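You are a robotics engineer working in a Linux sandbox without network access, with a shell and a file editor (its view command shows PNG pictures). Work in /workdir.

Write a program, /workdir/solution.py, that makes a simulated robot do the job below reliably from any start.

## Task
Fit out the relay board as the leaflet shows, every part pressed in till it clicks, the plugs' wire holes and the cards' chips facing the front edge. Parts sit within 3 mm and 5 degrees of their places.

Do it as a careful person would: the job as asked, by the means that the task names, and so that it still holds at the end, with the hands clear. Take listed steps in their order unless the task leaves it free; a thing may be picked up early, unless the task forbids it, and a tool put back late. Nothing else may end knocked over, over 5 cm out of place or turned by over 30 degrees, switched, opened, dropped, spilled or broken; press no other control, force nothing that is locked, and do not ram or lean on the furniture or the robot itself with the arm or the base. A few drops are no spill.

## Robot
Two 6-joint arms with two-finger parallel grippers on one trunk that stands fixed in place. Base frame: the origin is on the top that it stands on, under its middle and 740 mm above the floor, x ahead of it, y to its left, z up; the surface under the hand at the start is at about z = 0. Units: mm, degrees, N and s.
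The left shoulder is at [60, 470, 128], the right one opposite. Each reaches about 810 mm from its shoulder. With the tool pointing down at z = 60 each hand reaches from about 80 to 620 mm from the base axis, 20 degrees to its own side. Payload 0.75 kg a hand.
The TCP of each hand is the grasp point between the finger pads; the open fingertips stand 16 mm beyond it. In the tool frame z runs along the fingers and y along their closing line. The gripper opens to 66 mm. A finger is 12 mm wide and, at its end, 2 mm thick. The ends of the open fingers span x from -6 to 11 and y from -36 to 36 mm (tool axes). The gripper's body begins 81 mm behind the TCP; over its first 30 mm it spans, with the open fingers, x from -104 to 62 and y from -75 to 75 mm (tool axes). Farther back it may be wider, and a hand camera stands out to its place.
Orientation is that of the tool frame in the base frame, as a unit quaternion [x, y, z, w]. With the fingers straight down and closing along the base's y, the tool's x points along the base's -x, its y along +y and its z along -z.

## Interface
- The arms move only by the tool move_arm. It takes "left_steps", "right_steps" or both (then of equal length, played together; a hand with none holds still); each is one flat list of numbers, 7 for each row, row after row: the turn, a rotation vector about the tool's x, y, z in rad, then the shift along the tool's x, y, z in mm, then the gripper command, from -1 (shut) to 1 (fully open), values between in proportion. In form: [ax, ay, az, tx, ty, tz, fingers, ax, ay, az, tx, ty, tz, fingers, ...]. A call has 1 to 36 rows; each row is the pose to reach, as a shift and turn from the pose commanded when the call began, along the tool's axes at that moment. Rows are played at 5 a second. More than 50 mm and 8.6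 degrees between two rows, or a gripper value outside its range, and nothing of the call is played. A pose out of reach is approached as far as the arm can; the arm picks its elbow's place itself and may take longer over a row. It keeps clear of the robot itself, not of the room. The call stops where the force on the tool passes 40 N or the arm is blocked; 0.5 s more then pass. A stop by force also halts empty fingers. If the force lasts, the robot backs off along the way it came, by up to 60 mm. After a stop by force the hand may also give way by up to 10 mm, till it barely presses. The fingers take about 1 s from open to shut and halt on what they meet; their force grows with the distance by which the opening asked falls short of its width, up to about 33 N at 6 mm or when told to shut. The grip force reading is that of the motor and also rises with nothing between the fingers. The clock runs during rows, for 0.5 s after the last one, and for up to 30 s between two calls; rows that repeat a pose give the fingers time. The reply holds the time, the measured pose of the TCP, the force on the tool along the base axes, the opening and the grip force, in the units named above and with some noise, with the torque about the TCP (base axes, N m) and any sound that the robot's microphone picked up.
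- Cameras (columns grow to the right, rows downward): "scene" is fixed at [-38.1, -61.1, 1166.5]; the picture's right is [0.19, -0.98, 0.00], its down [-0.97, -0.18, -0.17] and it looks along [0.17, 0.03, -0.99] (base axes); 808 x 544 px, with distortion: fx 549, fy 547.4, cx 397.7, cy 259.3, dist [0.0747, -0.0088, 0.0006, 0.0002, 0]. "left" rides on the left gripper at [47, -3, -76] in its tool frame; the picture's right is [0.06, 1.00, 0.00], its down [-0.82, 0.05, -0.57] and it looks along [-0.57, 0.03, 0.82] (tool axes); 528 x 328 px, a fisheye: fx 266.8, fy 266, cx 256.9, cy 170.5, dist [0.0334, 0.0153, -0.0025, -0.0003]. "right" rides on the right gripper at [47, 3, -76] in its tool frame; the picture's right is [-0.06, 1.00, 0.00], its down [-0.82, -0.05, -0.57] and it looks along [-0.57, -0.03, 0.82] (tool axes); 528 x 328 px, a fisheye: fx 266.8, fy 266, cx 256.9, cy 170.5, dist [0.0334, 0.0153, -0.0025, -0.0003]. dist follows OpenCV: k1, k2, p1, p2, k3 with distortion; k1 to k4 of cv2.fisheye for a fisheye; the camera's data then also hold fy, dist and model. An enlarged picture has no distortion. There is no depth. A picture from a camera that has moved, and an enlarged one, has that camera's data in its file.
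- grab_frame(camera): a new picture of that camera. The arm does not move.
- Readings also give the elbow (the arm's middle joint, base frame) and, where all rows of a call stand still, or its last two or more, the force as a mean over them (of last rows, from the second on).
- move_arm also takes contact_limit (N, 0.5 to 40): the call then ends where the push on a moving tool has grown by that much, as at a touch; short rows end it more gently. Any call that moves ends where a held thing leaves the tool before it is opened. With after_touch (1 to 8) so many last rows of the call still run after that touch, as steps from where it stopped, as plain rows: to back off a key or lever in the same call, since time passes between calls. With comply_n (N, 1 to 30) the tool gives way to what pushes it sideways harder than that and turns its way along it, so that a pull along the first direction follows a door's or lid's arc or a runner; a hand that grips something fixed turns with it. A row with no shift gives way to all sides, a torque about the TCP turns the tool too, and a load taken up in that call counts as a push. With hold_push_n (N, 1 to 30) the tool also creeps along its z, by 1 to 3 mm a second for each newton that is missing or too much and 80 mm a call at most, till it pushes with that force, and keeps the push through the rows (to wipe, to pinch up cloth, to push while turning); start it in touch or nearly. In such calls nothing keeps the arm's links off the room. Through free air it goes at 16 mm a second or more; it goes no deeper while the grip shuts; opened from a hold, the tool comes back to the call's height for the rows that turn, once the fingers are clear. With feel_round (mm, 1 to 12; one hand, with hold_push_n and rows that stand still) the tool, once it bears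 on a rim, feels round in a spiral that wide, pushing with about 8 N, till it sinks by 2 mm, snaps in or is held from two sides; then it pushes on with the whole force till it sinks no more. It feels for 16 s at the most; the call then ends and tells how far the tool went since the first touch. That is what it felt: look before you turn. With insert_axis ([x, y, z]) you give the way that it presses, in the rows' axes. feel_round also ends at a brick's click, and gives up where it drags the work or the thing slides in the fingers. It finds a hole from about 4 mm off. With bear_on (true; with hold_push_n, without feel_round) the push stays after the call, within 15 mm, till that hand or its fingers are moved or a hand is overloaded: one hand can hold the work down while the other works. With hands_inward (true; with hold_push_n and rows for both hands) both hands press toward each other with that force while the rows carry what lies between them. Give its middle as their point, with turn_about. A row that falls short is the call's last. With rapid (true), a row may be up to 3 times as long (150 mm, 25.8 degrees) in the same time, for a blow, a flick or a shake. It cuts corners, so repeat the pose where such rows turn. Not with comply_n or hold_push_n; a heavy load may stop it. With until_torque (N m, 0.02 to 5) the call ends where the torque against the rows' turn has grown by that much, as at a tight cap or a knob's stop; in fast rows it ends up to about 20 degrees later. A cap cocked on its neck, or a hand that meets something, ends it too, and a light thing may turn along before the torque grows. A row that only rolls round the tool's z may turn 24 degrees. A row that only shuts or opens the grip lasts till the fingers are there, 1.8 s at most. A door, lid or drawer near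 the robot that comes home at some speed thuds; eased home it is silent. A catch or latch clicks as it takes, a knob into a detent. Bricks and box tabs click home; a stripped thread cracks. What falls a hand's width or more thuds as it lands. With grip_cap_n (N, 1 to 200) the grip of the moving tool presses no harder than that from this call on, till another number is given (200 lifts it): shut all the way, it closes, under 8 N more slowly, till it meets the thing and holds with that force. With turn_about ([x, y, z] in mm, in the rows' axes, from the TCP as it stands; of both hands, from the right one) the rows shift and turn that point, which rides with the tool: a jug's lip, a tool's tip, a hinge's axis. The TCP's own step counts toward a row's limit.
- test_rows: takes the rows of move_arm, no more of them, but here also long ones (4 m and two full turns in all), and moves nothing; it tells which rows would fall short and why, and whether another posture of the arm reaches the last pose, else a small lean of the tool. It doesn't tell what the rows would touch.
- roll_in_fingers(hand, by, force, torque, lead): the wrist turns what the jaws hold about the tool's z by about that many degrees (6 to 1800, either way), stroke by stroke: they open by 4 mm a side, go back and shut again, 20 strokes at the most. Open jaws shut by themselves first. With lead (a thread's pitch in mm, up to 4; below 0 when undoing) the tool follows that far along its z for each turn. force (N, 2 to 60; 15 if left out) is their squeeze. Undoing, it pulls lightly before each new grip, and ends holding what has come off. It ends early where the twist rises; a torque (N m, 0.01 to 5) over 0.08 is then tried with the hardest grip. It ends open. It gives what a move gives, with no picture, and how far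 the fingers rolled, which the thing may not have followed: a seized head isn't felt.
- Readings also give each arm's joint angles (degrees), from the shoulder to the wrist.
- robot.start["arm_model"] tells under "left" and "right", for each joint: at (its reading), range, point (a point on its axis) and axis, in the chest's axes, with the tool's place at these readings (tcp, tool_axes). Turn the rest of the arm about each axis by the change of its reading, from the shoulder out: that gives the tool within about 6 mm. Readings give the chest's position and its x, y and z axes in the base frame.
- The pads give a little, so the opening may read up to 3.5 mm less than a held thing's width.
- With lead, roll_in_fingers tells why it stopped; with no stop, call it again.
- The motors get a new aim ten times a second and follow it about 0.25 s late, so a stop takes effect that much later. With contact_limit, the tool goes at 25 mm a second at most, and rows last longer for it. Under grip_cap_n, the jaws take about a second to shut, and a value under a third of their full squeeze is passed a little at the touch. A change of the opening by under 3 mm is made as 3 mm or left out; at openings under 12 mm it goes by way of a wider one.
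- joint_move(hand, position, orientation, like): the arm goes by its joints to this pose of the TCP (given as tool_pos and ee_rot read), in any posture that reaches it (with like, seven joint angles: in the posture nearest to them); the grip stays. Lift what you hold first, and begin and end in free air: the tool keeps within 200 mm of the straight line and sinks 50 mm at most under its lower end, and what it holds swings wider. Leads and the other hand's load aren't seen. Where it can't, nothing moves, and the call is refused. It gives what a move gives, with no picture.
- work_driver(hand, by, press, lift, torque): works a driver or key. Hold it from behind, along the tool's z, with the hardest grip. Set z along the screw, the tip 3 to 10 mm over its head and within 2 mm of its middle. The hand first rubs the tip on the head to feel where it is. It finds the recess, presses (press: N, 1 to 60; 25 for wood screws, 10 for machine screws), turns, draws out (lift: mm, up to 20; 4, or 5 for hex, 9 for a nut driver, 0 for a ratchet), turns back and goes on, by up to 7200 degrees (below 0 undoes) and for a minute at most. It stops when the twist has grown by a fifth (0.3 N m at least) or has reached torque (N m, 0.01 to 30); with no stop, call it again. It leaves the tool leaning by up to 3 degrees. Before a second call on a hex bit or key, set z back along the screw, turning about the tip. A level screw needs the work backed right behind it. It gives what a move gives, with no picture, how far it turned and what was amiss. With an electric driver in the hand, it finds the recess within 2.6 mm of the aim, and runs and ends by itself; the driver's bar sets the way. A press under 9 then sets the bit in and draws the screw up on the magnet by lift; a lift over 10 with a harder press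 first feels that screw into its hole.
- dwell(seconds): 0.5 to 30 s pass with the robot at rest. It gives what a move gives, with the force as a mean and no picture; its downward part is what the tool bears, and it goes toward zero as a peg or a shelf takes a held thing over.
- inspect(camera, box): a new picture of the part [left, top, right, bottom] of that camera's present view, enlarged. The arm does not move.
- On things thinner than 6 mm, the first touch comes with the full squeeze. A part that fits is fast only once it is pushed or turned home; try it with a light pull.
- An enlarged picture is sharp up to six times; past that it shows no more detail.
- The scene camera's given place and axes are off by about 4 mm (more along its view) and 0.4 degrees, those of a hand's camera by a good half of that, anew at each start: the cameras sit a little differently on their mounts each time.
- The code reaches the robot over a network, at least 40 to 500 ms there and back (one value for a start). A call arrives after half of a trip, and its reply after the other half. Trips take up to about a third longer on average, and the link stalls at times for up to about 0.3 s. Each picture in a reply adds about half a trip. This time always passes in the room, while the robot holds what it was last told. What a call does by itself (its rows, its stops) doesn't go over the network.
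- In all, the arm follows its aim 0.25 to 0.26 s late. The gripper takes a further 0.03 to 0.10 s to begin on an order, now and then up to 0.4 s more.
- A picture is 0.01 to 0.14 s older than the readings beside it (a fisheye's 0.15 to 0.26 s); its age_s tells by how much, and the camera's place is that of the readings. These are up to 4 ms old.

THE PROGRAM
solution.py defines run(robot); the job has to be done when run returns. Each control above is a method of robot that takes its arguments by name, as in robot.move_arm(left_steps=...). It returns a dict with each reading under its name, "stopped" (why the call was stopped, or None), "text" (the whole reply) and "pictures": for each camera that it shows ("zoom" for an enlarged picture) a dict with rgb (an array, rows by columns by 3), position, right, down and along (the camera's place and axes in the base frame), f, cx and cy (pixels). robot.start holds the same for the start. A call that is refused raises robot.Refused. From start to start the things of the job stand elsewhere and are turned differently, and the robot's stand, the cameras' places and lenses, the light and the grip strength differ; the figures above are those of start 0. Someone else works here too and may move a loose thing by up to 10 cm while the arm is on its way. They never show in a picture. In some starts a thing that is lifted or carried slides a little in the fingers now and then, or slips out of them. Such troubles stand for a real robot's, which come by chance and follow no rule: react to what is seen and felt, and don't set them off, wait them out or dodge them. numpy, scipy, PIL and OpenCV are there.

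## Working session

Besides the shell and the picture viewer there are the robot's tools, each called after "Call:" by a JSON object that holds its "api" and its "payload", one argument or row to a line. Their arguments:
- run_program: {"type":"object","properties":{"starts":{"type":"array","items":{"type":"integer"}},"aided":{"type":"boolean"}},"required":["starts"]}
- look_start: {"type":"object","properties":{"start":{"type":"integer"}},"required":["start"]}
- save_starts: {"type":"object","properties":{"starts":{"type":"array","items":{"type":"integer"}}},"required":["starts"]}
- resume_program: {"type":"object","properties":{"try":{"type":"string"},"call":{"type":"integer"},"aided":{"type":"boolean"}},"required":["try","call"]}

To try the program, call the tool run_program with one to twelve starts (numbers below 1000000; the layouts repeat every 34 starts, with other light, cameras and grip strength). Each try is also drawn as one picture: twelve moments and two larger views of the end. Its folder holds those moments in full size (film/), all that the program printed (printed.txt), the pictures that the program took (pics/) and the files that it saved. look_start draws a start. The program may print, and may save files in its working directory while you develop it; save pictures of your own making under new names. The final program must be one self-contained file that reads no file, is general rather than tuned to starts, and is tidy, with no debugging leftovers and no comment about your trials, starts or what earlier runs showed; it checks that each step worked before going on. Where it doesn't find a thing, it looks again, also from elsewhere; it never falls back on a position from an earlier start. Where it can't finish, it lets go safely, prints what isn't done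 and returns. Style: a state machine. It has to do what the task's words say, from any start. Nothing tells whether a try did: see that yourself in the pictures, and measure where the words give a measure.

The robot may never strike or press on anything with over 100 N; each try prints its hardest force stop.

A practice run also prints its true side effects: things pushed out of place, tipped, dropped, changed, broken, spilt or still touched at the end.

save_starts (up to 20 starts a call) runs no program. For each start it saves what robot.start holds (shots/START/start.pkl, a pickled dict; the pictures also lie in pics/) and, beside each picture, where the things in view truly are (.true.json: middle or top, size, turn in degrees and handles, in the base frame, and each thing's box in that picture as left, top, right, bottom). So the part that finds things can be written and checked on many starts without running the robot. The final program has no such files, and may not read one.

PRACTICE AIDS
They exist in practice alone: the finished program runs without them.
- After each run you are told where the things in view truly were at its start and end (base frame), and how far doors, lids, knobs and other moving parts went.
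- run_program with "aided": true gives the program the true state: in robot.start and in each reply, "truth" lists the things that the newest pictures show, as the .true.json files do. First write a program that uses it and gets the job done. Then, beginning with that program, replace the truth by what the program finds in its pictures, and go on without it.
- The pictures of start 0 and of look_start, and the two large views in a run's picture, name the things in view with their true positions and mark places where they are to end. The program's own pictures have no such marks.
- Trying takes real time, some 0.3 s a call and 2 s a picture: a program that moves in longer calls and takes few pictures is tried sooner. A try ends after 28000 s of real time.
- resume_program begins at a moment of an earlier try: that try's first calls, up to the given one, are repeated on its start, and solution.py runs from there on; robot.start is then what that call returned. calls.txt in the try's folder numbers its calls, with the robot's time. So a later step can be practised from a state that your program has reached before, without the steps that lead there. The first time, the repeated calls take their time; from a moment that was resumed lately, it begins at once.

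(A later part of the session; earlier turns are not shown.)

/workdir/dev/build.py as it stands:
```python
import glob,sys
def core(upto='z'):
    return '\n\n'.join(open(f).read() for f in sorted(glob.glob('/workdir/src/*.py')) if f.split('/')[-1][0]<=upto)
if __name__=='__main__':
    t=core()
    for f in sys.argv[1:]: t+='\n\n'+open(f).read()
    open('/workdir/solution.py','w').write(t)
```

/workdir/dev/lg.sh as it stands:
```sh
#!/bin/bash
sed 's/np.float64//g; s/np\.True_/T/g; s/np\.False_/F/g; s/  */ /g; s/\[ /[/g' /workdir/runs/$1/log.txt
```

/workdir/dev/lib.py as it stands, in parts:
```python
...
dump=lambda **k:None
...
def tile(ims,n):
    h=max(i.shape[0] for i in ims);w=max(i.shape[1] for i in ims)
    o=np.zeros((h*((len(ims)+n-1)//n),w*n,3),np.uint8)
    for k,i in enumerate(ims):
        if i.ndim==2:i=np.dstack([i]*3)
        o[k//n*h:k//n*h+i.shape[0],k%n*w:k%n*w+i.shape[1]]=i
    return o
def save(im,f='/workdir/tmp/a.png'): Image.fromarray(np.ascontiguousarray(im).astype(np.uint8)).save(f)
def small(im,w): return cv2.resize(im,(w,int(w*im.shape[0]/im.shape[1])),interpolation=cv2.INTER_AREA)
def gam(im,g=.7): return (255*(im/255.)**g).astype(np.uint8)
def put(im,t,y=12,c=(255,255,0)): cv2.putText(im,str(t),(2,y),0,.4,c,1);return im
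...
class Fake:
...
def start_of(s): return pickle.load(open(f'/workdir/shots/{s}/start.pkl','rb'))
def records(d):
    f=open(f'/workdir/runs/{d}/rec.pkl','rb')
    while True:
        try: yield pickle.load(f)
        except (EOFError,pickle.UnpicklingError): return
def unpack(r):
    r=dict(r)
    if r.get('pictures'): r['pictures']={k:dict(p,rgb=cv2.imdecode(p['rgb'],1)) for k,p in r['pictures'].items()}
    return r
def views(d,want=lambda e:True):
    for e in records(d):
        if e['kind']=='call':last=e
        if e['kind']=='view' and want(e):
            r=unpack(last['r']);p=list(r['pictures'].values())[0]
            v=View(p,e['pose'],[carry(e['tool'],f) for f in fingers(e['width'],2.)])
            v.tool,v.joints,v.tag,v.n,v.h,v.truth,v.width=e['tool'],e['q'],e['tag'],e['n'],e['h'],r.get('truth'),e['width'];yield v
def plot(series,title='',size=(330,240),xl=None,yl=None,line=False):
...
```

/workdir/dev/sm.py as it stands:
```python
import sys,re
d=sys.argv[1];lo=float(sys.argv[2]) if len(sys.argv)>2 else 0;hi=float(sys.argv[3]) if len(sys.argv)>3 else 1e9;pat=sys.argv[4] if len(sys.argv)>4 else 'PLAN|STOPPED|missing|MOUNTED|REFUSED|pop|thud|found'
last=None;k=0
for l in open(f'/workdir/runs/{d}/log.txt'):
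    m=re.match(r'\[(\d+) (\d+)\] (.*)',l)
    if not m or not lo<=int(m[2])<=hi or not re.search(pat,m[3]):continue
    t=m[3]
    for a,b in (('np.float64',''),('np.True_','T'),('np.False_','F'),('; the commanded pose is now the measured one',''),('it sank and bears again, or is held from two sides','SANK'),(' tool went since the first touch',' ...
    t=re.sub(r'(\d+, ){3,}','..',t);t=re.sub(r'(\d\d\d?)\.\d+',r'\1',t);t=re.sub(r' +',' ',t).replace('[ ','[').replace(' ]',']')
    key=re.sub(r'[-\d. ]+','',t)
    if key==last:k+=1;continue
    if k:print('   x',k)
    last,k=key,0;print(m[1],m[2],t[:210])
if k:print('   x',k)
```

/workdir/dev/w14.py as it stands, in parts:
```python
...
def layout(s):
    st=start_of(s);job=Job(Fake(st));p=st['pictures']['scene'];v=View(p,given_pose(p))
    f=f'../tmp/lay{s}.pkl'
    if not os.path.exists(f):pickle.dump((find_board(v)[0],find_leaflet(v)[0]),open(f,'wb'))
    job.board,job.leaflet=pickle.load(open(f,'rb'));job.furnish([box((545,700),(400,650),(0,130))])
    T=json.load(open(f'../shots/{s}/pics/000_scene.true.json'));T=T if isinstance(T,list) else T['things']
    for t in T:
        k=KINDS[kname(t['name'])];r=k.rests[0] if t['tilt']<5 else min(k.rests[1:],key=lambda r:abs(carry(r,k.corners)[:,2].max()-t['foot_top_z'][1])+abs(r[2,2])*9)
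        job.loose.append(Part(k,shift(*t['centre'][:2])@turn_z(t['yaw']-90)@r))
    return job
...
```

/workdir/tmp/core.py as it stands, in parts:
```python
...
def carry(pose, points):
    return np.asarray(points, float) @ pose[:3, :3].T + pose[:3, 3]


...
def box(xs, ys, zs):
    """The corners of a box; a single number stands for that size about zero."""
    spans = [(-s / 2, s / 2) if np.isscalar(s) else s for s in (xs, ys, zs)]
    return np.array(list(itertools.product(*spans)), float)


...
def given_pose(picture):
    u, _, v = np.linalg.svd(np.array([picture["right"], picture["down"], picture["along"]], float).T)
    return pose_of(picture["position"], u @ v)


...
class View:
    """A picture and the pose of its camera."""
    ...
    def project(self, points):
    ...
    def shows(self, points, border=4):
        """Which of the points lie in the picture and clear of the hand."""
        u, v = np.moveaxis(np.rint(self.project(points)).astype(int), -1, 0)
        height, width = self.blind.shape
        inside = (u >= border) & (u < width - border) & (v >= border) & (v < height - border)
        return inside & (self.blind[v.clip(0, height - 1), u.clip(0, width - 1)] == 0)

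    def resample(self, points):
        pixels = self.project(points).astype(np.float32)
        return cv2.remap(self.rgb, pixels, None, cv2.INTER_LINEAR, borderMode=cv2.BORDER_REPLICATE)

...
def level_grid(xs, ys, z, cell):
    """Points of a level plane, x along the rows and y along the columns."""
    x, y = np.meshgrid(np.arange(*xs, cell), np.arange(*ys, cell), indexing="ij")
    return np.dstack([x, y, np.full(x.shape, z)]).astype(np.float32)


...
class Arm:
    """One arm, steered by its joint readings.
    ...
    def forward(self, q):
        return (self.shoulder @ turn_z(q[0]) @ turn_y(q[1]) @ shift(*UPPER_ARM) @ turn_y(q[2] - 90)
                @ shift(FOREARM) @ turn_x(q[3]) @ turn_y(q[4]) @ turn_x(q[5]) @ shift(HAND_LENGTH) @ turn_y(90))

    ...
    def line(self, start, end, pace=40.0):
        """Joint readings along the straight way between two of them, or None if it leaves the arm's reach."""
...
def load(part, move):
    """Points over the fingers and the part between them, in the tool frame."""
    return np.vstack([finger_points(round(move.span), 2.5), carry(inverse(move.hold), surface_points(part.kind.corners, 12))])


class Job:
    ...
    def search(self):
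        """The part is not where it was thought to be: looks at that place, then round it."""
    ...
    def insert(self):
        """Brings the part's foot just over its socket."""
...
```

```bash
cd /workdir; grep -h -m1 "as far along" runs/012_start16/log.txt | cut -c1-400; cat > dev/ps.py <<'E'
import sys,re,glob,collections
S=collections.defaultdict(list)
for d in sorted(glob.glob(f'/workdir/runs/{sys.argv[1]}_*')):
    cur=None;seq='';grip=''
    for l in open(d+'/log.txt'):
        l=l.replace('[ ','[')
        m=re.search(r'PLAN (\S+)',l)
        if m:cur=m[1]
        if '] width ' in l:grip=max(grip,l.split()[-1][:2])
        m=re.search(r'press (rim|feel|bear)[^\[]*\[([^\]]*)\]',l)
        if m:
            v=[float(x) for x in m[2].split()]
            seq+={'rim':' /','feel':'f','bear':'b'}[m[1]]+(f'{v[2]:.0f}' if m[1]!='rim' else '')
        if 'TEXT' in l and 'snap' in l:seq+='!'
        if 'TEXT' in l and 'pop' in l:seq+='POP'
        if 'STOPPED' in l and seq:seq+='S'
        if 'MOUNTED' in l:
            if not re.fullmatch(r' /!?(f-?\d+|b-?\d+)?| /!',seq):S[d[-2:].strip('t')+'g'+grip].append(cur+seq[:70])
            else:S['ok'].append(cur)
            seq=''
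    if seq:S[d[-2:].strip('t')+'g'+grip].append('END '+cur+seq[:70])
print(len(S['ok']),collections.Counter(s[0] for s in S.pop('ok')))
for k,v in S.items():print(k,' | '.join(v))
E
python dev/ps.py 012
```

```text
[473 652] TEXT stopped in row 13 (right hand): the force on the tool changed by as much as was asked; the commanded pose now lies on the row's line, as far along as the tool got
107 Counter({'F': 29, 'X': 27, 'K': 23, 'Q': 9, 'C': 8, 'N': 7, 'D': 4})
1g33 Q1POP /!f-1 | Q2 /f22 /f22 /!f-2 | K2 /f2!b1 | K1 /f2!b0 | NETWORKPOP /!f1
16g29 DC-DC /f-1b1b2 /f2b3b2 /b5b2S /!b-2
17g28 Q1POP! / | END X4POP
19g33 Q1 /f0!b-1 | Q2 /f22!f-3 | DC-DCPOP /!f-0 | K2POP /!f1 | K1 /f2!b1
21g26 K3 /f6!f4 | K4 /f2!b1 | K4POP /!f1 | F4POP /!f-1
24g28 Q2POP /!f-17 | DC-DCPOPS /!f1 | K2 /f2b5b4 /f2b2b5 /f2b2b3S /!f1 | X1 /f3!f-1
3g31 Q1POP /!f-3 | Q1POP /!f-3 | DC-DCPOP /!f1 | F4 /f-9b-14b-13 /f-3b-4b-11 /f-5b0b-4S /!f-0 | X4 /f4!f-0
6g31 Q1POP! / | K2 /f2!b0 | K3 /f2!b0 | X1 /f5!f-0 | X2 /f1b1b0 /!f-2
```

```bash
cd /workdir; for s in 1 19 3; do grep -B3 "TEXT.*pop" runs/012_start$s/log.txt | grep -v "test\|^--" | sed 's/np.float64//g; s/  */ /g' | cut -c1-130; done | head -40;  grep -h "heard" runs/012*/log.txt | grep -o "heard: [a-z ,]*" | sort | uniq -c
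```

```text
[508 551] press feel [ 1.44 -1.47 -2.3 -1.86 -1.03 -1.08] [-3.4, 3.2, -2.6] 29.2
[508 551] STATE release
[508 551] MOUNTED Q1
[509 552] TEXT heard: pop
[1404 1434] press feel [-0.64 0.55 1.38 0.29 0.06 0.57] [-0.3, 0.3, 0.5] 46.8
[1404 1434] STATE release
[1404 1434] MOUNTED NETWORK
[1405 1435] TEXT heard: pop
[489 552] press feel [-2.28 4.07 -2.75 2.12 2.12 -0.7 ] [-0.8, 1.0, -0.4] 29.1
[489 552] STATE release
[489 552] MOUNTED Q2
[490 553] TEXT heard: pop
[853 863] press feel [ 0.61 -0.3 1.09 -2.06 -0.87 -1.07] [-1.9, 3.0, -2.4] 27.0
[853 863] STATE release
[853 863] MOUNTED K2
[854 864] TEXT heard: pop
[437 563] press feel [ 3.17 1.83 -5.34 -0.72 -1.17 -0.34] [2.5, -4.8, 2.7] 29.2
[437 563] STATE release
[437 563] MOUNTED Q1
[438 564] TEXT heard: pop
[461 597] press feel [ 1.35 1.58 -2.51 -1.51 -1.12 -0.54] [1.6, -2.7, 0.4] 29.2
[461 597] STATE release
[461 597] MOUNTED Q1
[462 598] TEXT heard: pop
[484 631] press feel [ 1.62 1.93 -2.69 -0.55 -0.85 -0.32] [0.4, -0.9, 0.0] 29.2
[484 631] STATE release
[484 631] MOUNTED Q1
[485 632] TEXT heard: pop
     14 heard: pop
      2 heard: snap
    135 heard: snap 
```

```bash
cd /workdir; python dev/sm.py 012_start21 380 545 'PLAN|STOPPED|MOUNTED|press |hold |hover|TEXT|at grasp|set |STATE' | cut -c1-140 | tail -34; echo; python dev/sm.py 012_start6 440 500 'PLAN|STOPPED|MOUNTED|press |hold |hover|TEXT|at grasp|set |found' | cut -c1-140 | head -14
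```

```text
438 432 STATE choose
440 432 PLAN Q2 heat sink left False 3.0 [398 353 12.] [394 343 12.] tilt [0, 0] 30
440 432 STATE approach
444 440 STATE grasp
446 446 at grasp [0.25 0.39 0.12] 3.5
450 449 hold heat sink 1.00 [1.71 0.08 -1.23] [0.5 0.42 -0.01]
450 449 STATE set_down
454 453 hold heat sink 0.99 [0. -0.01 0.01] [0.01 0.01 0.]
456 458 set [-1.36 -0.36 0.7 -0.56 -0.03 -0.26] 10
459 463 STATE choose
474 463 PLAN Q2 heat sink left False 3.0 [400. 360. 12.] [394 384. 12.] tilt [0, 0] 30
474 463 STATE approach
478 474 STATE grasp
480 479 at grasp [0.2 -0.31 -0.28] 3.0
484 483 hold heat sink 1.00 [0.14 0.06 -1.65] [0.54 -0.26 0.08]
484 483 STATE set_down
488 485 hold heat sink 1.00 [-0.03 0.01 1.95] [-0.12 -0.11 -0.04]
490 490 set [-1.95 -0.07 0.72 0.06 0.13 -0.04] 7.5
493 495 STATE choose
495 495 PLAN Q2 heat sink left False 6.7 [400. 400. 12.] [420. 360. 0.] tilt [39, 51] 30
495 495 STATE approach
499 498 STATE grasp
501 502 TEXT st 3 (left hand): the force on the tool passed its limit at 46 N
501 502 STOPPED st 3 (left hand): the force on the tool passed its limit at 46 N
501 502 STATE recover
503 506 STATE search
517 525 STATE choose
519 525 PLAN Q2 heat sink left False 6.7 [400 398 12.] [380. 380. 0.] tilt [39, 51] 30
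519 525 STATE approach
523 533 STATE grasp
525 537 TEXT st 3 (left hand): the force on the tool passed its limit at 48 N
525 537 STOPPED st 3 (left hand): the force on the tool passed its limit at 48 N
525 537 STATE recover
527 540 STATE search

421 442 PLAN Q1 heat sink left True 0.0 [340. 260. 17.] [378 114 25] tilt [0, 0] 30
427 454 at grasp [-0.53 0.26 -0.25] 3.6
431 458 hold heat sink 0.95 [-0.17 0.18 -0.71] [-0.46 -0.02 -0.21]
   x 1
436 465 hover [3.91 -0.93 52 -0.91 -0.95 0.3]
437 467 TEXT heard: snap
437 467 press rim [2.04 1.84 32 -0.56 -0.61 0.3] [-4.1, 6.2, 35] 29
437 467 MOUNTED Q1
438 468 TEXT st 2 (left hand): the force on the tool passed its limit at 60 N
438 468 STOPPED st 2 (left hand): the force on the tool passed its limit at 60 N
441 471 hold heat sink 0.84 [0.17 0.08 -1.01] [-1.38 1.51 0.]
   x 1
447 478 set [0.94 -1.04 0.96 -0.51 -0.07 0.08] 6.9
```

```bash
cd /workdir/dev; cat > z5.py <<'E'
from lib import *
# usage: run n n n ... : shows pictures of these calls (nearest earlier picture)
d=sys.argv[1];N=list(map(int,sys.argv[2:]));ims=[];last=None
for e in records(d):
    if e['kind']=='call':
        if e['r'].get('pictures'):last=e
        if e['n'] in N:
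            p=list(unpack(last['r'])['pictures'].values())[0]['rgb'];ims.append(put(gam(small(p,400)),last['n']))
        if e['n']>max(N):break
save(tile(ims,4))
E
python z5.py 012_start21 499 504 505 506; cp ../tmp/a.png ../tmp/b.png; cd ..; python dev/sm.py 012_start6 380 466 'PLAN|STOPPED|MOUNTED|hold |hover|TEXT|at grasp|set |found' | cut -c1-140 | tail -12; grep -n "^43[0-9]" runs/012_start6/calls.txt | cut -c1-200 | head; python - <<'E'
import sys;sys.path.insert(0,'/workdir/dev')
from lib import *
for e in records('012_start6'):
    if e['kind']=='play' and 425<e['n']<440: print(e['n'],e['h'],'aim-q',e['path'][-1]-e['q'],'cmd-q',e['cmd']-e['q'],e['F'],e['lags'][1:3].ravel(),e['pose'][:3,3])
E
```

```text
387 395 PLAN Q1 heat sink left False 4.7 [377 414 12.] [400. 280. 0.] tilt [51, 39] 30
398 410 found heat sink [377 415 12.] [-0.04 -1. 0.] -2.181006993653394
400 410 PLAN Q1 heat sink left False 4.6 [377 415 12.] [340. 260. 0.] tilt [51, 39] 30
406 424 at grasp [-0.49 0.59 -0.39] 3.3
410 428 hold heat sink 0.89 [1.61 0.04 -2.72] [0.86 0.16 -0.07]
   x 1
416 437 set [0.69 0.17 2.91 0.11 -0.39 0.02] 12
421 442 PLAN Q1 heat sink left True 0.0 [340. 260. 17.] [378 114 25] tilt [0, 0] 30
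427 454 at grasp [-0.53 0.26 -0.25] 3.6
431 458 hold heat sink 0.95 [-0.17 0.18 -0.71] [-0.46 -0.02 -0.21]
   x 1
436 465 hover [3.91 -0.93 52 -0.91 -0.95 0.3]
430:430 458.2 s inspect
431:431 458.3 s inspect
432:432 458.4 s test_rows
433:433 462.6 s move_arm
434:434 462.6 s inspect
435:435 462.8 s inspect
436:436 465.0 s move_arm
437:437 466.7 s move_arm
438:438 467.6 s move_arm
439:439 470.6 s move_arm
426 left aim-q [ 0.01 -0.    0.69 -0.05 -0.36 -0.03] cmd-q [-0.09 -0.36  0.29 -0.09 -0.34  0.12] [0.2, -0.3, 3.2] [-1.49  0.99 -0.58  0.18] [342.45 254.34  83.25]
427 left aim-q [-0.04 -0.08  0.18  0.05 -0.13 -0.13] cmd-q [-0.14 -0.44  0.44 -0.03 -0.46 -0.01] [1.1, 0.1, 3.6] [-1.5   0.99 -0.13  0.39] [340.69 255.71  32.35]
428 left aim-q [-0.04 -0.02  0.02  0.08  0.2  -0.15] cmd-q [-0.13 -0.38  0.28 -0.01 -0.13 -0.03] [0.9, -1.8, 7.5] [-1.5   0.99 -0.13  0.39] [340.79 255.51  32.04]
429 left aim-q [-0.02  0.17  0.16  0.04 -0.37 -0.02] cmd-q [-0.11 -1.61 -0.36 -0.04 -0.36  0.09] [-0.3, -0.5, -6.6] [-1.5   0.99 -0.13  0.39] [339.95 256.11  95.92]
433 left aim-q [-0.01 -0.05 -0.43  0.03  0.5   0.1 ] cmd-q [-0.12 -0.42 -0.8  -0.17  0.16 -0.08] [-7.8, 9.4, -2.6] [-1.32  0.94  0.01  0.37] [381.55 114.79 116.68]
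436 left aim-q [-0.22  1.08  1.03 -0.12 -0.8   0.11] cmd-q [-0.34  0.67  0.98 -0.24 -0.91  0.03] [0.8, 0.0, 20.2] [-1.37  0.94 -0.42  0.37] [385.13 114.31 109.73]
437 left aim-q [-0.29  1.39  0.24 -0.1  -0.8   0.04] cmd-q [-0.6   1.86  1.14 -0.26 -1.67  0.06] [-4.1, 6.2, 35.0] [-0.51  1.    0.25  0.65] [383.4  116.85  89.18]
438 left aim-q [-0.28  2.93  1.02 -0.2  -2.72 -0.02] cmd-q [0. 0. 0. 0. 0. 0.] [-6.9, 9.2, -1.7] [-0.51  1.    0.25  0.65] [382.89 117.75  89.35]
439 left aim-q [ 0.08  0.24 -0.07  0.3   0.49 -0.07] cmd-q [-0.1  -1.22 -0.46  0.11  0.32  0.08] [1.6, -1.5, -4.8] [-0.51  1.    0.25  0.65] [382.55 115.62 151.04]
```

View /workdir/tmp/b.png

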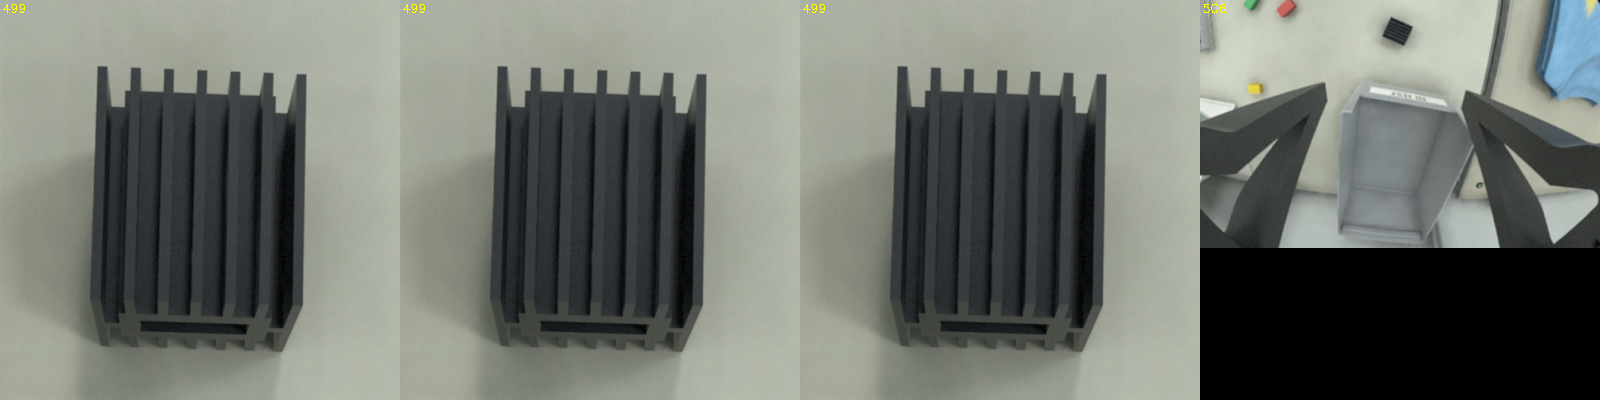

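```bash
cd /workdir/dev; cat > z6.py <<'E'
from lib import *
ims=[]
for s in range(34):
    st=start_of(s);p=st['pictures']['scene'];v=View(p,given_pose(p));b,l=pickle.load(open(f'../tmp/lay{s}.pkl','rb'))
    g=level_grid((100,460),(-700,760),-24,3.7);G=carry(b,g).astype(np.float32)
    im=np.ascontiguousarray((v.resample(G)*v.shows(G,0)[...,None])[::-1,::-1]);im=gam(im,.8)
    r=int((460-215)/3.7);cv2.line(im,(0,r),(400,r),(255,0,0))
    for y in (400,700):c=int((760-y)/3.7);cv2.line(im,(c,0),(c,r),(255,0,0))
    ims.append(put(im,s))
save(tile(ims,4))
E
python z6.py
```

```text
(no output)
```

View /workdir/tmp/a.png

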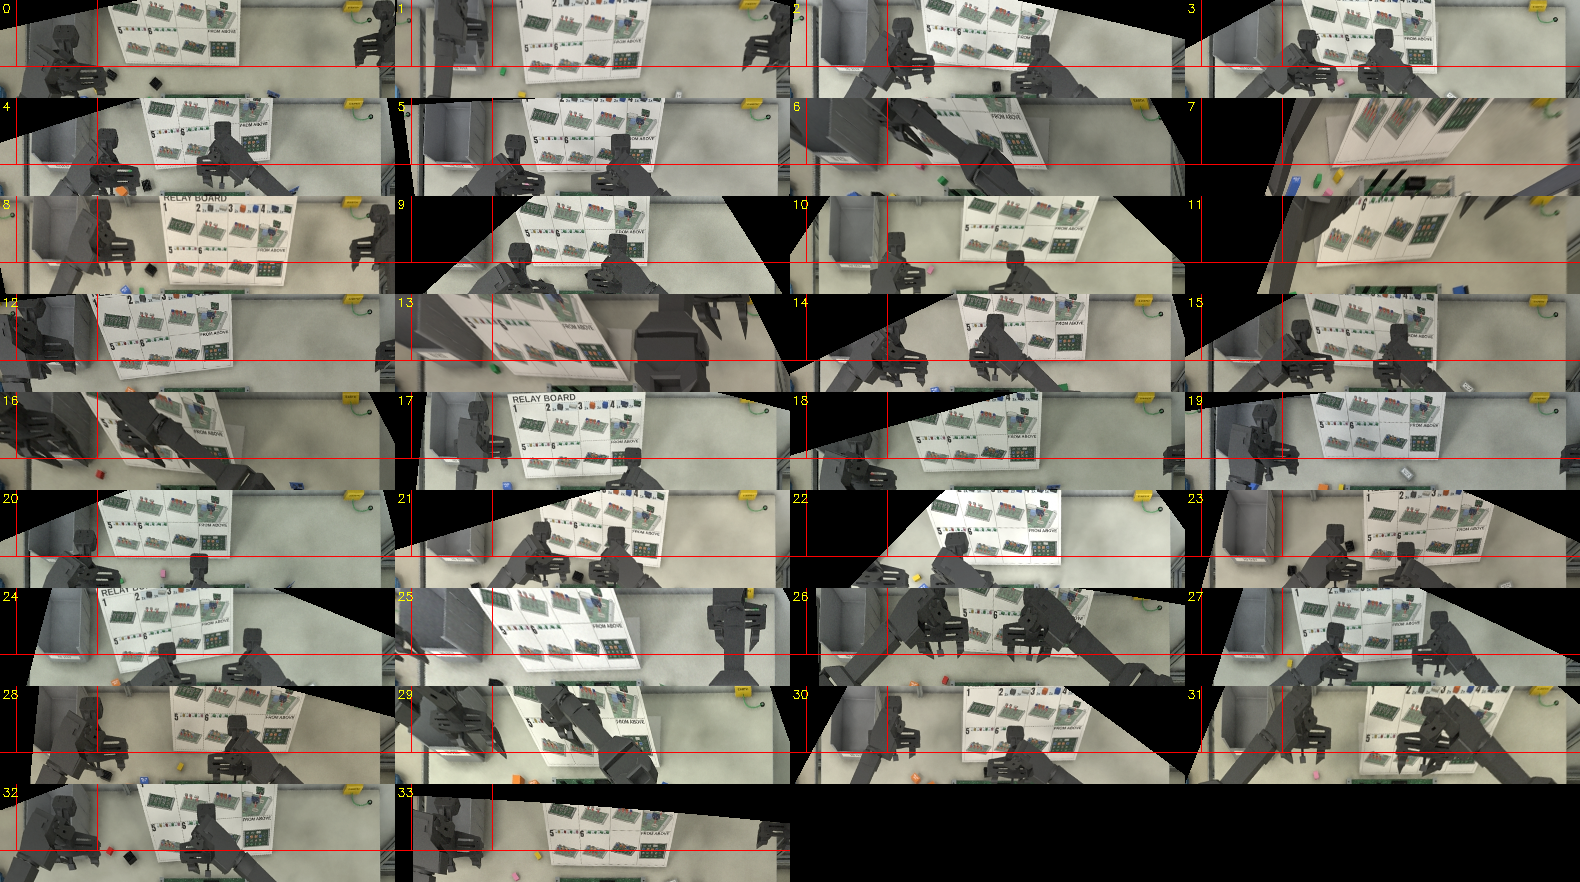

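```bash
cd /workdir/dev; cat > z7.py <<'E'
from lib import *
ims=[]
for d in ('012_start21','012_start3','012_start6','012_start1'):
    B=next(e for e in records(d) if e['kind']=='board')['board'];c=[]
    for v in views(d,lambda e:e['h']=='left' and 60<e['n']<700):
        if v.fisheye:
            P=carry(B,box((200,420),(460,610),(-24,60)));c.append((v.shows(P,0).sum(),v))
    c.sort(key=lambda t:-t[0]);c=[c[0][1],c[min(2,len(c)-1)][1]]
    for v in c:
        im=gam(v.rgb,.8).copy()
        for cs,col in ((box((200,430),(455,610),(-24,-24)),(255,0,0)),(box((200,200),(455,610),(-24,40)),(0,0,255)),(box((250,430),(455,610),(100,100)),(0,160,0))):
            cs=np.unique(cs,axis=0)[[0,1,3,2]];pts=np.vstack([np.linspace(a,b,12) for a,b in zip(cs,np.roll(cs,-1,0))])
            cv2.polylines(im,[v.project(carry(B,pts)).astype(np.int32)],True,col)
        ims.append(im)
save(tile(ims[:6],3))
E
python z7.py
```

```text
(no output)
```

View /workdir/tmp/a.png

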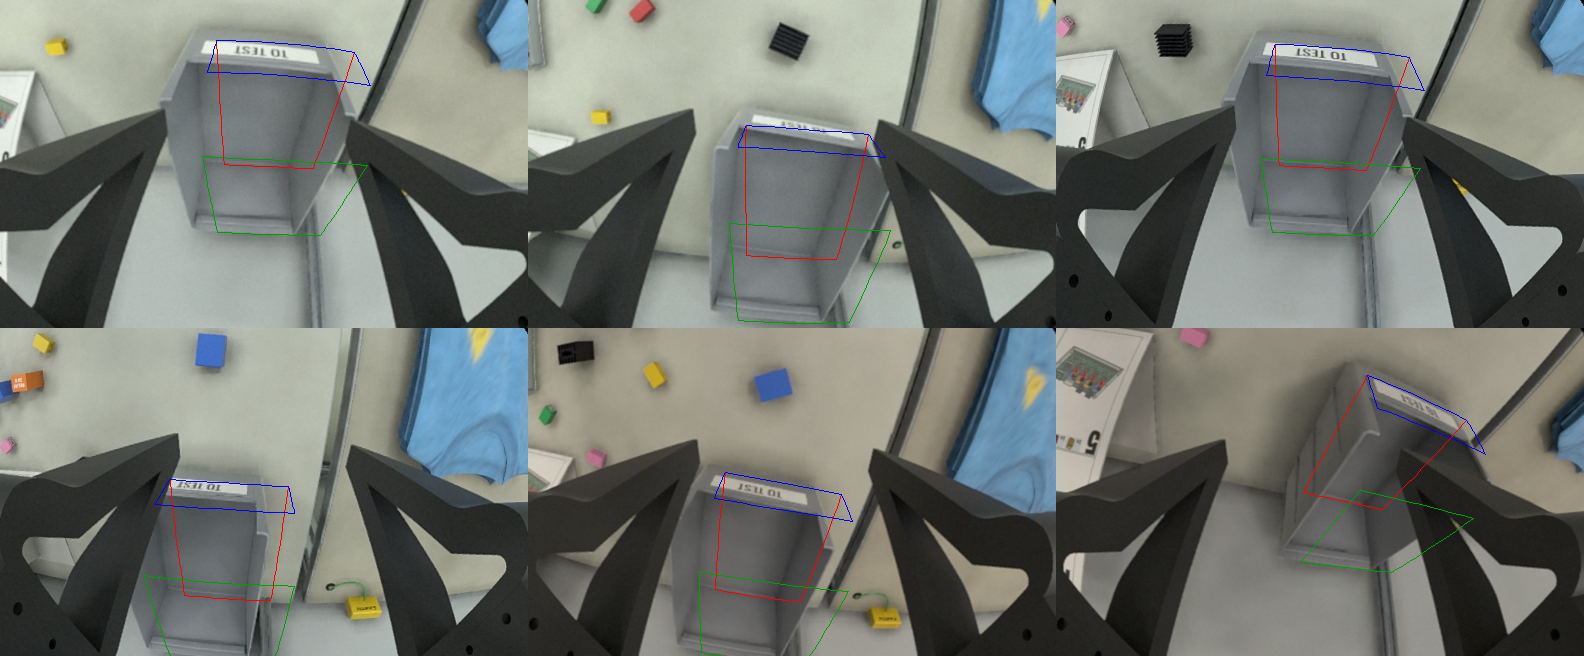

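```bash
cd /workdir/dev; cat >> z7.py <<'E'
E
cat > z8.py <<'E'
from lib import *
from scipy.optimize import least_squares
V=[]
for d in ('012_start21','012_start3','012_start6'):
    B=next(e for e in records(d) if e['kind']=='board')['board'];c=[]
    for v in views(d,lambda e:e['h']=='left' and 60<e['n']<700):
        if v.fisheye:
            P=carry(B,box((200,420),(460,610),(-24,60)));c.append((v.shows(P,0).sum(),v))
    c.sort(key=lambda t:-t[0]);V+=[(B,c[0][1]),(B,c[min(2,len(c)-1)][1])]
obs={'topL':{0:(161,98),1:(186,148),4:(147,230),5:(322,103)},'topR':{0:(355,115),1:(360,162),3:(268,207),4:(304,217)},'footL':{0:(196,30),1:(213,106),4:(180,137),5:(296,35)},'footR':{0:(327,40),1:(325,114),3:(258,151)},'rearL':{0:(192,228),1:(183,308),5:(223,226),4:(149,320)}}
for k,o in obs.items():
    r=least_squares(lambda p:np.concatenate([V[i][1].project(carry(V[i][0],p))-u for i,u in o.items()]),[250,500,30.]);print(k,r.x,np.abs(r.fun).max())
E
python z8.py; cd ..; python dev/sm.py 012_start1 1600 2200 'PLAN|STOPPED|barred|found|MOUNTED' | cut -c1-140 | head -12; echo; python dev/sm.py 012_start24 715 830 'PLAN|STOPPED|TEXT|test' | cut -c1-200 | tail -4;  echo; python dev/sm.py 012_start3 1150 1500 'PLAN|STOPPED|barred|found|MOUNTED' | cut -c1-140 | head -12
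```

```text
topL [187.02 437.1  104.46] 37.80197968942997
topR [175.98 572.26 112.34] 9.277519036643525
footL [189.27 435.63 -29.31] 9.681017685427548
footR [165.23 565.52  24.92] 5.603965982828413
rearL [412.66 419.76 101.53] 4.69460561568178
1548 1622 PLAN F3 red fuse left True 0.0 [260. 300. 13] [274 9.13 25] tilt [0, 0] 16
1565 1650 MOUNTED F3
1577 1656 barred left [-28 13 116 1.91 40 162] [404 293 6.55] [372 304 6.55]
1579 1656 PLAN F4 yellow fuse left False 5.3 [404 293 6.55] [357 246 6.55] tilt [16, 16] 26
   x 1
1613 1701 STOPPED no clear way
1629 1724 PLAN F4 yellow fuse left True 0.5 [360. 260. 13] [275 -45 25] tilt [0, 0] 16
1647 1752 MOUNTED F4
1656 1759 PLAN X1 three-way plug left False 7.1 [126 -169 8.85] [73 89 8.85] tilt [33, 33] 25
1681 1789 barred left [-71 6.4 136 -68 25 -71] [80. 100. 8.85] [60. 120. 0.]
   x 2
1696 1789 PLAN X1 three-way plug left False 5.2 [80. 100. 8.85] [80. 120. 0.] tilt [51, 39] 22

754 818 test 40 ..36 (row 23: joint 6 at its end (1 is at the shoulder); short by 2.0 mm and 157 degrees; another posture of the arm reaches the last pose)
   x 11
767 823 TEXT left hand out of reach, approached as far as the arm can: row 7 (row 7: the arm would meet the robot's body; short by 3.0 mm and 2.0 degrees)
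767 823 STOPPED the arm fell short

1036 1151 found blue relay [359 -435 10] [0.88 0.47 0.] 118
1038 1151 PLAN K4 blue relay right False 3.5 [359 -435 10] [380. -420. 0.] tilt [36, 54] 28
1114 1200 found blue relay [360 -435 10] [0.88 0.47 0.] 117
1116 1200 PLAN K4 blue relay right False 3.5 [360 -435 10] [400. -480. 0.] tilt [36, 54] 28
1123 1212 STOPPED the fingers did not meet the part
1201 1265 found blue relay [356 -430 10] [0.87 0.49 0.] 119
1203 1265 PLAN K4 blue relay right False 3.5 [356 -430 10] [360. -400. 0.] tilt [36, 54] 28
1279 1314 found blue relay [359 -435 10] [0.88 0.47 0.] 118
1281 1314 PLAN K4 blue relay right False 3.5 [359 -435 10] [340. -440. 0.] tilt [36, 54] 28
1358 1364 found blue relay [357 -433 10] [0.89 0.46 0.] 117
1360 1364 PLAN K4 blue relay right False 3.5 [357 -433 10] [360. -460. 0.] tilt [36, 54] 28
1367 1376 STOPPED the fingers did not meet the part
```

```bash
cd /workdir; dev/lg.sh 012_start3 | awk -F'[] []' '$3<470' | grep "read\|found" | grep "card\|blue" | cut -c1-170 | head -24; cd dev; python z5.py 012_start3 $(../dev/lg.sh 012_start3 | awk -F'[] []' '$3<470' | grep "read \[3[56].* -4[23]" | head -4 | sed 's/^\[//; s/ .*//')
```

```text
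[108 154] read [362.92 -431.91 11. ] 1.00 [('network card', 1825, (0.86), (0.96)), ('network card', 1825, (0.86), (0.96))]
[108 154] found network card [361.51 -426.18 4.66] [0.5 -0.86 -0.11] -149.5219604367229
[120 173] read [277.12 -354.77 11. ] 1.00 [('control card', 1160, (0.95), (0.91)), ('control card', 1000, (0.95), (0.78))]
[120 173] found control card [276.5 -348.78 23. ] [0. 0. 1.] 86.23591668946177
[130 190] read [385.34 -425.37 11. ] 0.64 [('blue relay', 1657, (0.48), (0.99)), ('blue relay', 1640, (0.48), (0.99))]
[133 194] read [361.01 -430.68 10.75] 0.35 [('blue relay', 1351, (0.36), (0.92)), ('blue relay', 1347, (0.36), (0.92))]
[149 201] read [361.01 -430.68 10.75] 0.22 [('blue relay', 1119, (0.16), (0.87)), ('blue relay', 1100, (0.19), (0.86))]
[153 208] read [361.01 -430.68 10.75] 0.20 [('blue relay', 1209, (0.18), (0.89)), ('blue relay', 1199, (0.17), (0.88))]
[169 214] read [361.01 -430.68 10.75] 0.37 [('blue relay', 918, (0.24), (0.73)), ('blue relay', 895, (0.2), (0.7))]
[185 222] read [361.01 -430.68 10.75] 0.35 [('blue relay', 863, (0.28), (0.72)), ('blue relay', 848, (0.22), (0.69))]
[188 228] read [361.01 -430.68 10.75] 0.23 [('blue relay', 1335, (0.17), (0.92)), ('blue relay', 1316, (0.28), (0.92))]
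[188 228] found blue relay [361.01 -430.68 10.75] [0.87 0.5 0. ] 119.76449046311407
[202 247] read [389.23 124.85 11. ] 1.00 [('blue relay', 1000, (0.92), (0.98)), ('blue relay', 1000, (0.92), (0.98))]
[202 247] found blue relay [375.17 113.39 17.05] [0. 0. 1.] 110.89091181236668
[287 367] read [345.77 410.99 11. ] 0.20 [('network card', 610, (0.23), (0.66)), ('network card', 609, (0.24), (0.66))]
[291 373] read [350.76 406.99 4.66] 0.61 [('network card', 867, (0.37), (0.77)), ('network card', 687, (0.26), (0.72))]
[295 378] read [338.13 419.9 4.66] 0.32 [('network card', 723, (0.19), (0.71)), ('network card', 576, (0.11), (0.67))]
[299 387] read [338.13 419.9 4.66] 0.45 [('network card', 936, (0.27), (0.76)), ('network card', 726, (0.27), (0.59))]
[303 393] read [338.13 419.9 4.66] 0.42 [('network card', 630, (0.25), (0.7)), ('network card', 537, (0.1), (0.67))]
[307 399] read [338.13 419.9 4.66] 0.19 [('network card', 827, (0.12), (0.73)), ('network card', 786, (0.1), (0.72))]
[311 408] read [338.13 419.9 4.66] 0.21 [('network card', 864, (0.12), (0.76)), ('network card', 776, (0.09), (0.72))]
[311 408] found network card [338.13 419.9 4.66] [0.99 0.01 -0.11] -89.17504684576316
```

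View /workdir/tmp/a.png

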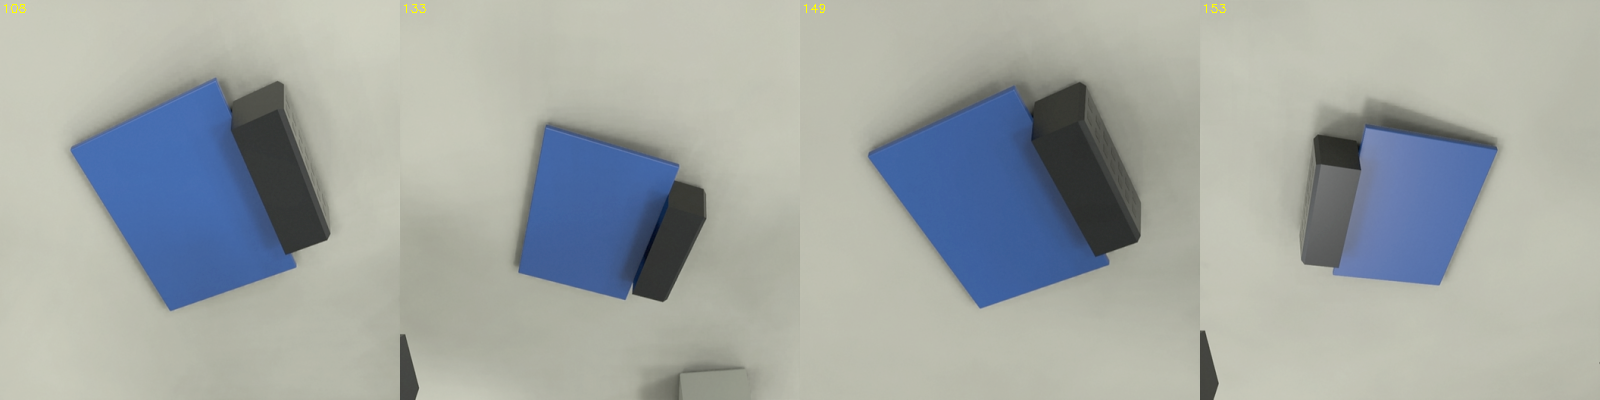

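```bash
cd /workdir; t=$(grep "does not go" runs/012_start3/log.txt | sed 's/^\[[0-9]* //; s/\].*//'); python dev/sm.py 012_start3 $((t-125)) $t 'PLAN|STOPPED|press |hold |hover|at grasp' | cut -c1-130 | head -12; echo; python dev/sm.py 012_start24 1000 1160 'PLAN|STOPPED|press |hold |hover|at grasp' | cut -c1-130 | head -14; echo;  python dev/sm.py 012_start21 1000 2600 'PLAN F3|STOPPED|MOUNTED' | cut -c1-130 | tail -12
```

```text
3775 3657 at grasp [0.33 1.12 -0.06] 3.7
3779 3661 hold yellow fuse 1.00 [0.64 -0.01 0.18] [0.03 1.57 0.]
   x 1
3785 3669 hover [0.9 -0.53 25 -0.29 -0.23 0.18]
3786 3671 press rim [-0.37 0.37 11 0.45 0.01 0.11] [8.8, -19, 3.9] 12
3787 3682 press feel [-0.98 18 -8.9 6.38 1.35 0.01] [-5.5, 12, -0.6] 12
3788 3687 press bear 24 [-4.24 27 -13 9.42 2.1 0.23] [0.3, 3.8, 18] 12
   x 1
3795 3697 hold yellow fuse 0.00 [0. -0. 0.] [-0. -0. 0.]
3797 3700 hover [-2.03 -0.05 29 0.2 0.26 0.19]
3798 3702 press rim [-0.54 0.08 8.39 0.3 0.32 0.15] [5.8, -13, -0.5] 12
3800 3722 press feel [-1.11 3.98 -3.45 3.44 1.16 -0.22] [0.2, 0.5, -0.2] 12

904 1004 press feel [0.16 -0.62 0.68 -0.12 -0.2 -0.] [-1.5, -2.8, -2.5] 49
914 1014 PLAN K2 orange relay left True 1.8 [277 146 17] [344 -48 25] tilt [16, 16] 21
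920 1025 at grasp [-0.34 0.3 -0.13] 4.2
924 1029 hold orange relay 1.00 [0.67 0.17 -0.86] [-0.13 0.17 0.1]
   x 1
930 1039 hover [1.31 1.64 22 0.23 -0.01 0.17]
931 1041 press rim [1.56 -0.55 8.58 -0.32 -0.16 0.15] [1.3, -0.3, 5.2] 20
932 1049 press feel [0.84 -0.08 1.65 -3.16 -1.15 0.4] [-2.5, 2.9, -0.1] 20
933 1052 press bear 24 [0.29 -0.72 4.7 -3.88 -1.48 0.09] [-6.8, 11, -1.2] 20
   x 1
940 1062 hold orange relay 0.99 [0.57 -0.07 -0.7] [1.12 4.96 -0.14]
942 1065 hover [-0.35 -0.02 25 -0.18 0.05 -0.13]
943 1067 press rim [1.21 0.46 7.23 -0.22 -0.08 0.19] [0.6, -1.2, 10] 20
944 1072 press feel [0.48 0.27 2.16 -1.78 -1.05 0.19] [-2.0, 1.7, -0.5] 20

   x 4
1315 1574 MOUNTED CONTROL
1338 1603 MOUNTED NETWORK
1451 1726 MOUNTED F1
   x 1
1702 1826 PLAN F3 red fuse left False 5.8 [364 233 6.55] [360. 200. 0.] tilt [36, 54] 16
1721 1876 PLAN F3 red fuse left True 2.0 [360. 200. 13] [280 -94 25] tilt [16, 16] 13
1737 1906 MOUNTED F3
1754 1918 PLAN F3 red fuse right True 0.0 [280 -94 38] [280 -94 25] tilt [0, 0] 16
2085 2272 MOUNTED F4
2114 2315 MOUNTED X1
   x 3
```

```bash
cd /workdir/dev; cat > z9.py <<'E'
from lib import *
# hover: predicted vs true position of the held part relative to its true seat
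out=[]
for d in sorted(glob.glob('../runs/012_*')):
    d=d.split('/')[-1];H={};V={}
    st=None
    for e in records(d):
        if e['kind']=='board':B=e['board']
        if e['kind']=='call':last=e
        if e['kind']=='view':lv=(e,last)
        if e['kind']=='hover':
            out.append(dict(d=d,B=B,hover=e,view=lv[0],r=lv[1]['r']))
pickle.dump(out,open('../tmp/hovers.pkl','wb'));print(len(out))
print([ (t['name'],t.get('centre')) for t in out[20]['r']['truth']],out[20]['hover']['socket'])
E
python z9.py
```

```text
149
[('blue relay', [299.0, 217.0, 11.0]), ('orange relay', [285.0, 277.0, 11.0]), ('orange relay', [269.0, 346.0, 17.0]), ('blue relay', [260.0, 483.0, 11.0]), ('pink fuse', [189.0, 219.0, 7.0]), ('green fuse', [106.0, 87.0, 7.0]), ('red fuse', [456.0, 384.0, 7.0]), ('yellow fuse', [364.0, 289.0, 7.0]), ('three-way terminal plug', [259.0, -207.0, 9.0]), ('five-way terminal plug', [255.0, -469.0, 9.0]), ('two-way terminal plug', [206.0, -210.0, 13.0]), ('four-way terminal plug', [115.0, -256.0, 13.0]), ('green control card', [319.0, -202.0, 5.0]), ('blue network card', [404.0, -347.0, 23.0]), ('silver converter', [346.0, -266.0, 10.0]), ('heat sink', [383.0, 111.0, 102.0])] Q1
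```

```bash
cd /workdir/dev; cat > z10.py <<'E'
from lib import *
arms={h:Arm(Fake(start_of(0)),h) for h in ('left','right')}
def jac(a,q):
    T=a.forward(q);J=[]
    for d in np.eye(6)*.01:
        U=a.forward(q+d);J.append(np.r_[(U-T)[:3,3]/1000,Rotation.from_matrix(U[:3,:3]@T[:3,:3].T).as_rotvec()]/math.radians(.01))
    return np.array(J)
ser=[[] for _ in range(6)]
for d in ('012_start16','012_start19','012_start6','012_start24'):
    X=[];Y=[]
    for e in records(d):
        if e['kind']=='play' and np.abs(e['cmd']-e['q']).max()>0 and len(e['path'])>1 and np.abs(e['path'][-1]-e['path'][-2]).max()<1e-6:
            X.append(e['cmd']-e['q']);Y.append(-jac(arms[e['h']],e['q'])@np.r_[e['F'],e['M']])
    X=np.array(X);Y=np.array(Y);o=[]
    for j in range(6):
        A=np.c_[X[:,j],np.ones(len(X))];w=np.ones(len(X))
        for _ in range(8):
            c=np.linalg.lstsq(A*w[:,None],Y[:,j]*w,rcond=None)[0];r=Y[:,j]-A@c;w=1/np.sqrt(1+(r/(np.median(abs(r))*2))**2)
        o.append(f'{c[0]:.2f}({c[1]:.2f},{np.median(abs(r)):.2f})');ser[j].append((X[:,j],Y[:,j]))
    print(d,len(X),*o)
save(tile([plot(s,f'j{j+1}',(400,260),xl=(-2.5,2.5)) for j,s in enumerate(ser)],3))
E
python z10.py
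```

```text
012_start16 512 0.16(0.03,0.16) 0.97(0.68,0.64) 2.83(0.98,0.79) -0.08(-0.01,0.10) -0.13(-0.15,0.54) 0.02(0.00,0.02)
012_start19 573 0.38(-0.03,0.18) 0.98(0.78,0.84) 3.55(1.18,0.88) -0.19(0.00,0.11) -0.32(-0.15,0.60) 0.01(0.00,0.02)
012_start6 537 0.39(0.00,0.18) 0.76(0.47,0.79) 3.45(1.10,0.80) -0.07(0.00,0.11) 0.08(-0.14,0.69) 0.00(0.00,0.02)
012_start24 543 0.42(-0.02,0.17) 0.71(0.42,0.86) 3.65(1.23,0.81) -0.09(-0.01,0.11) -0.40(-0.26,0.69) 0.01(0.00,0.02)
```

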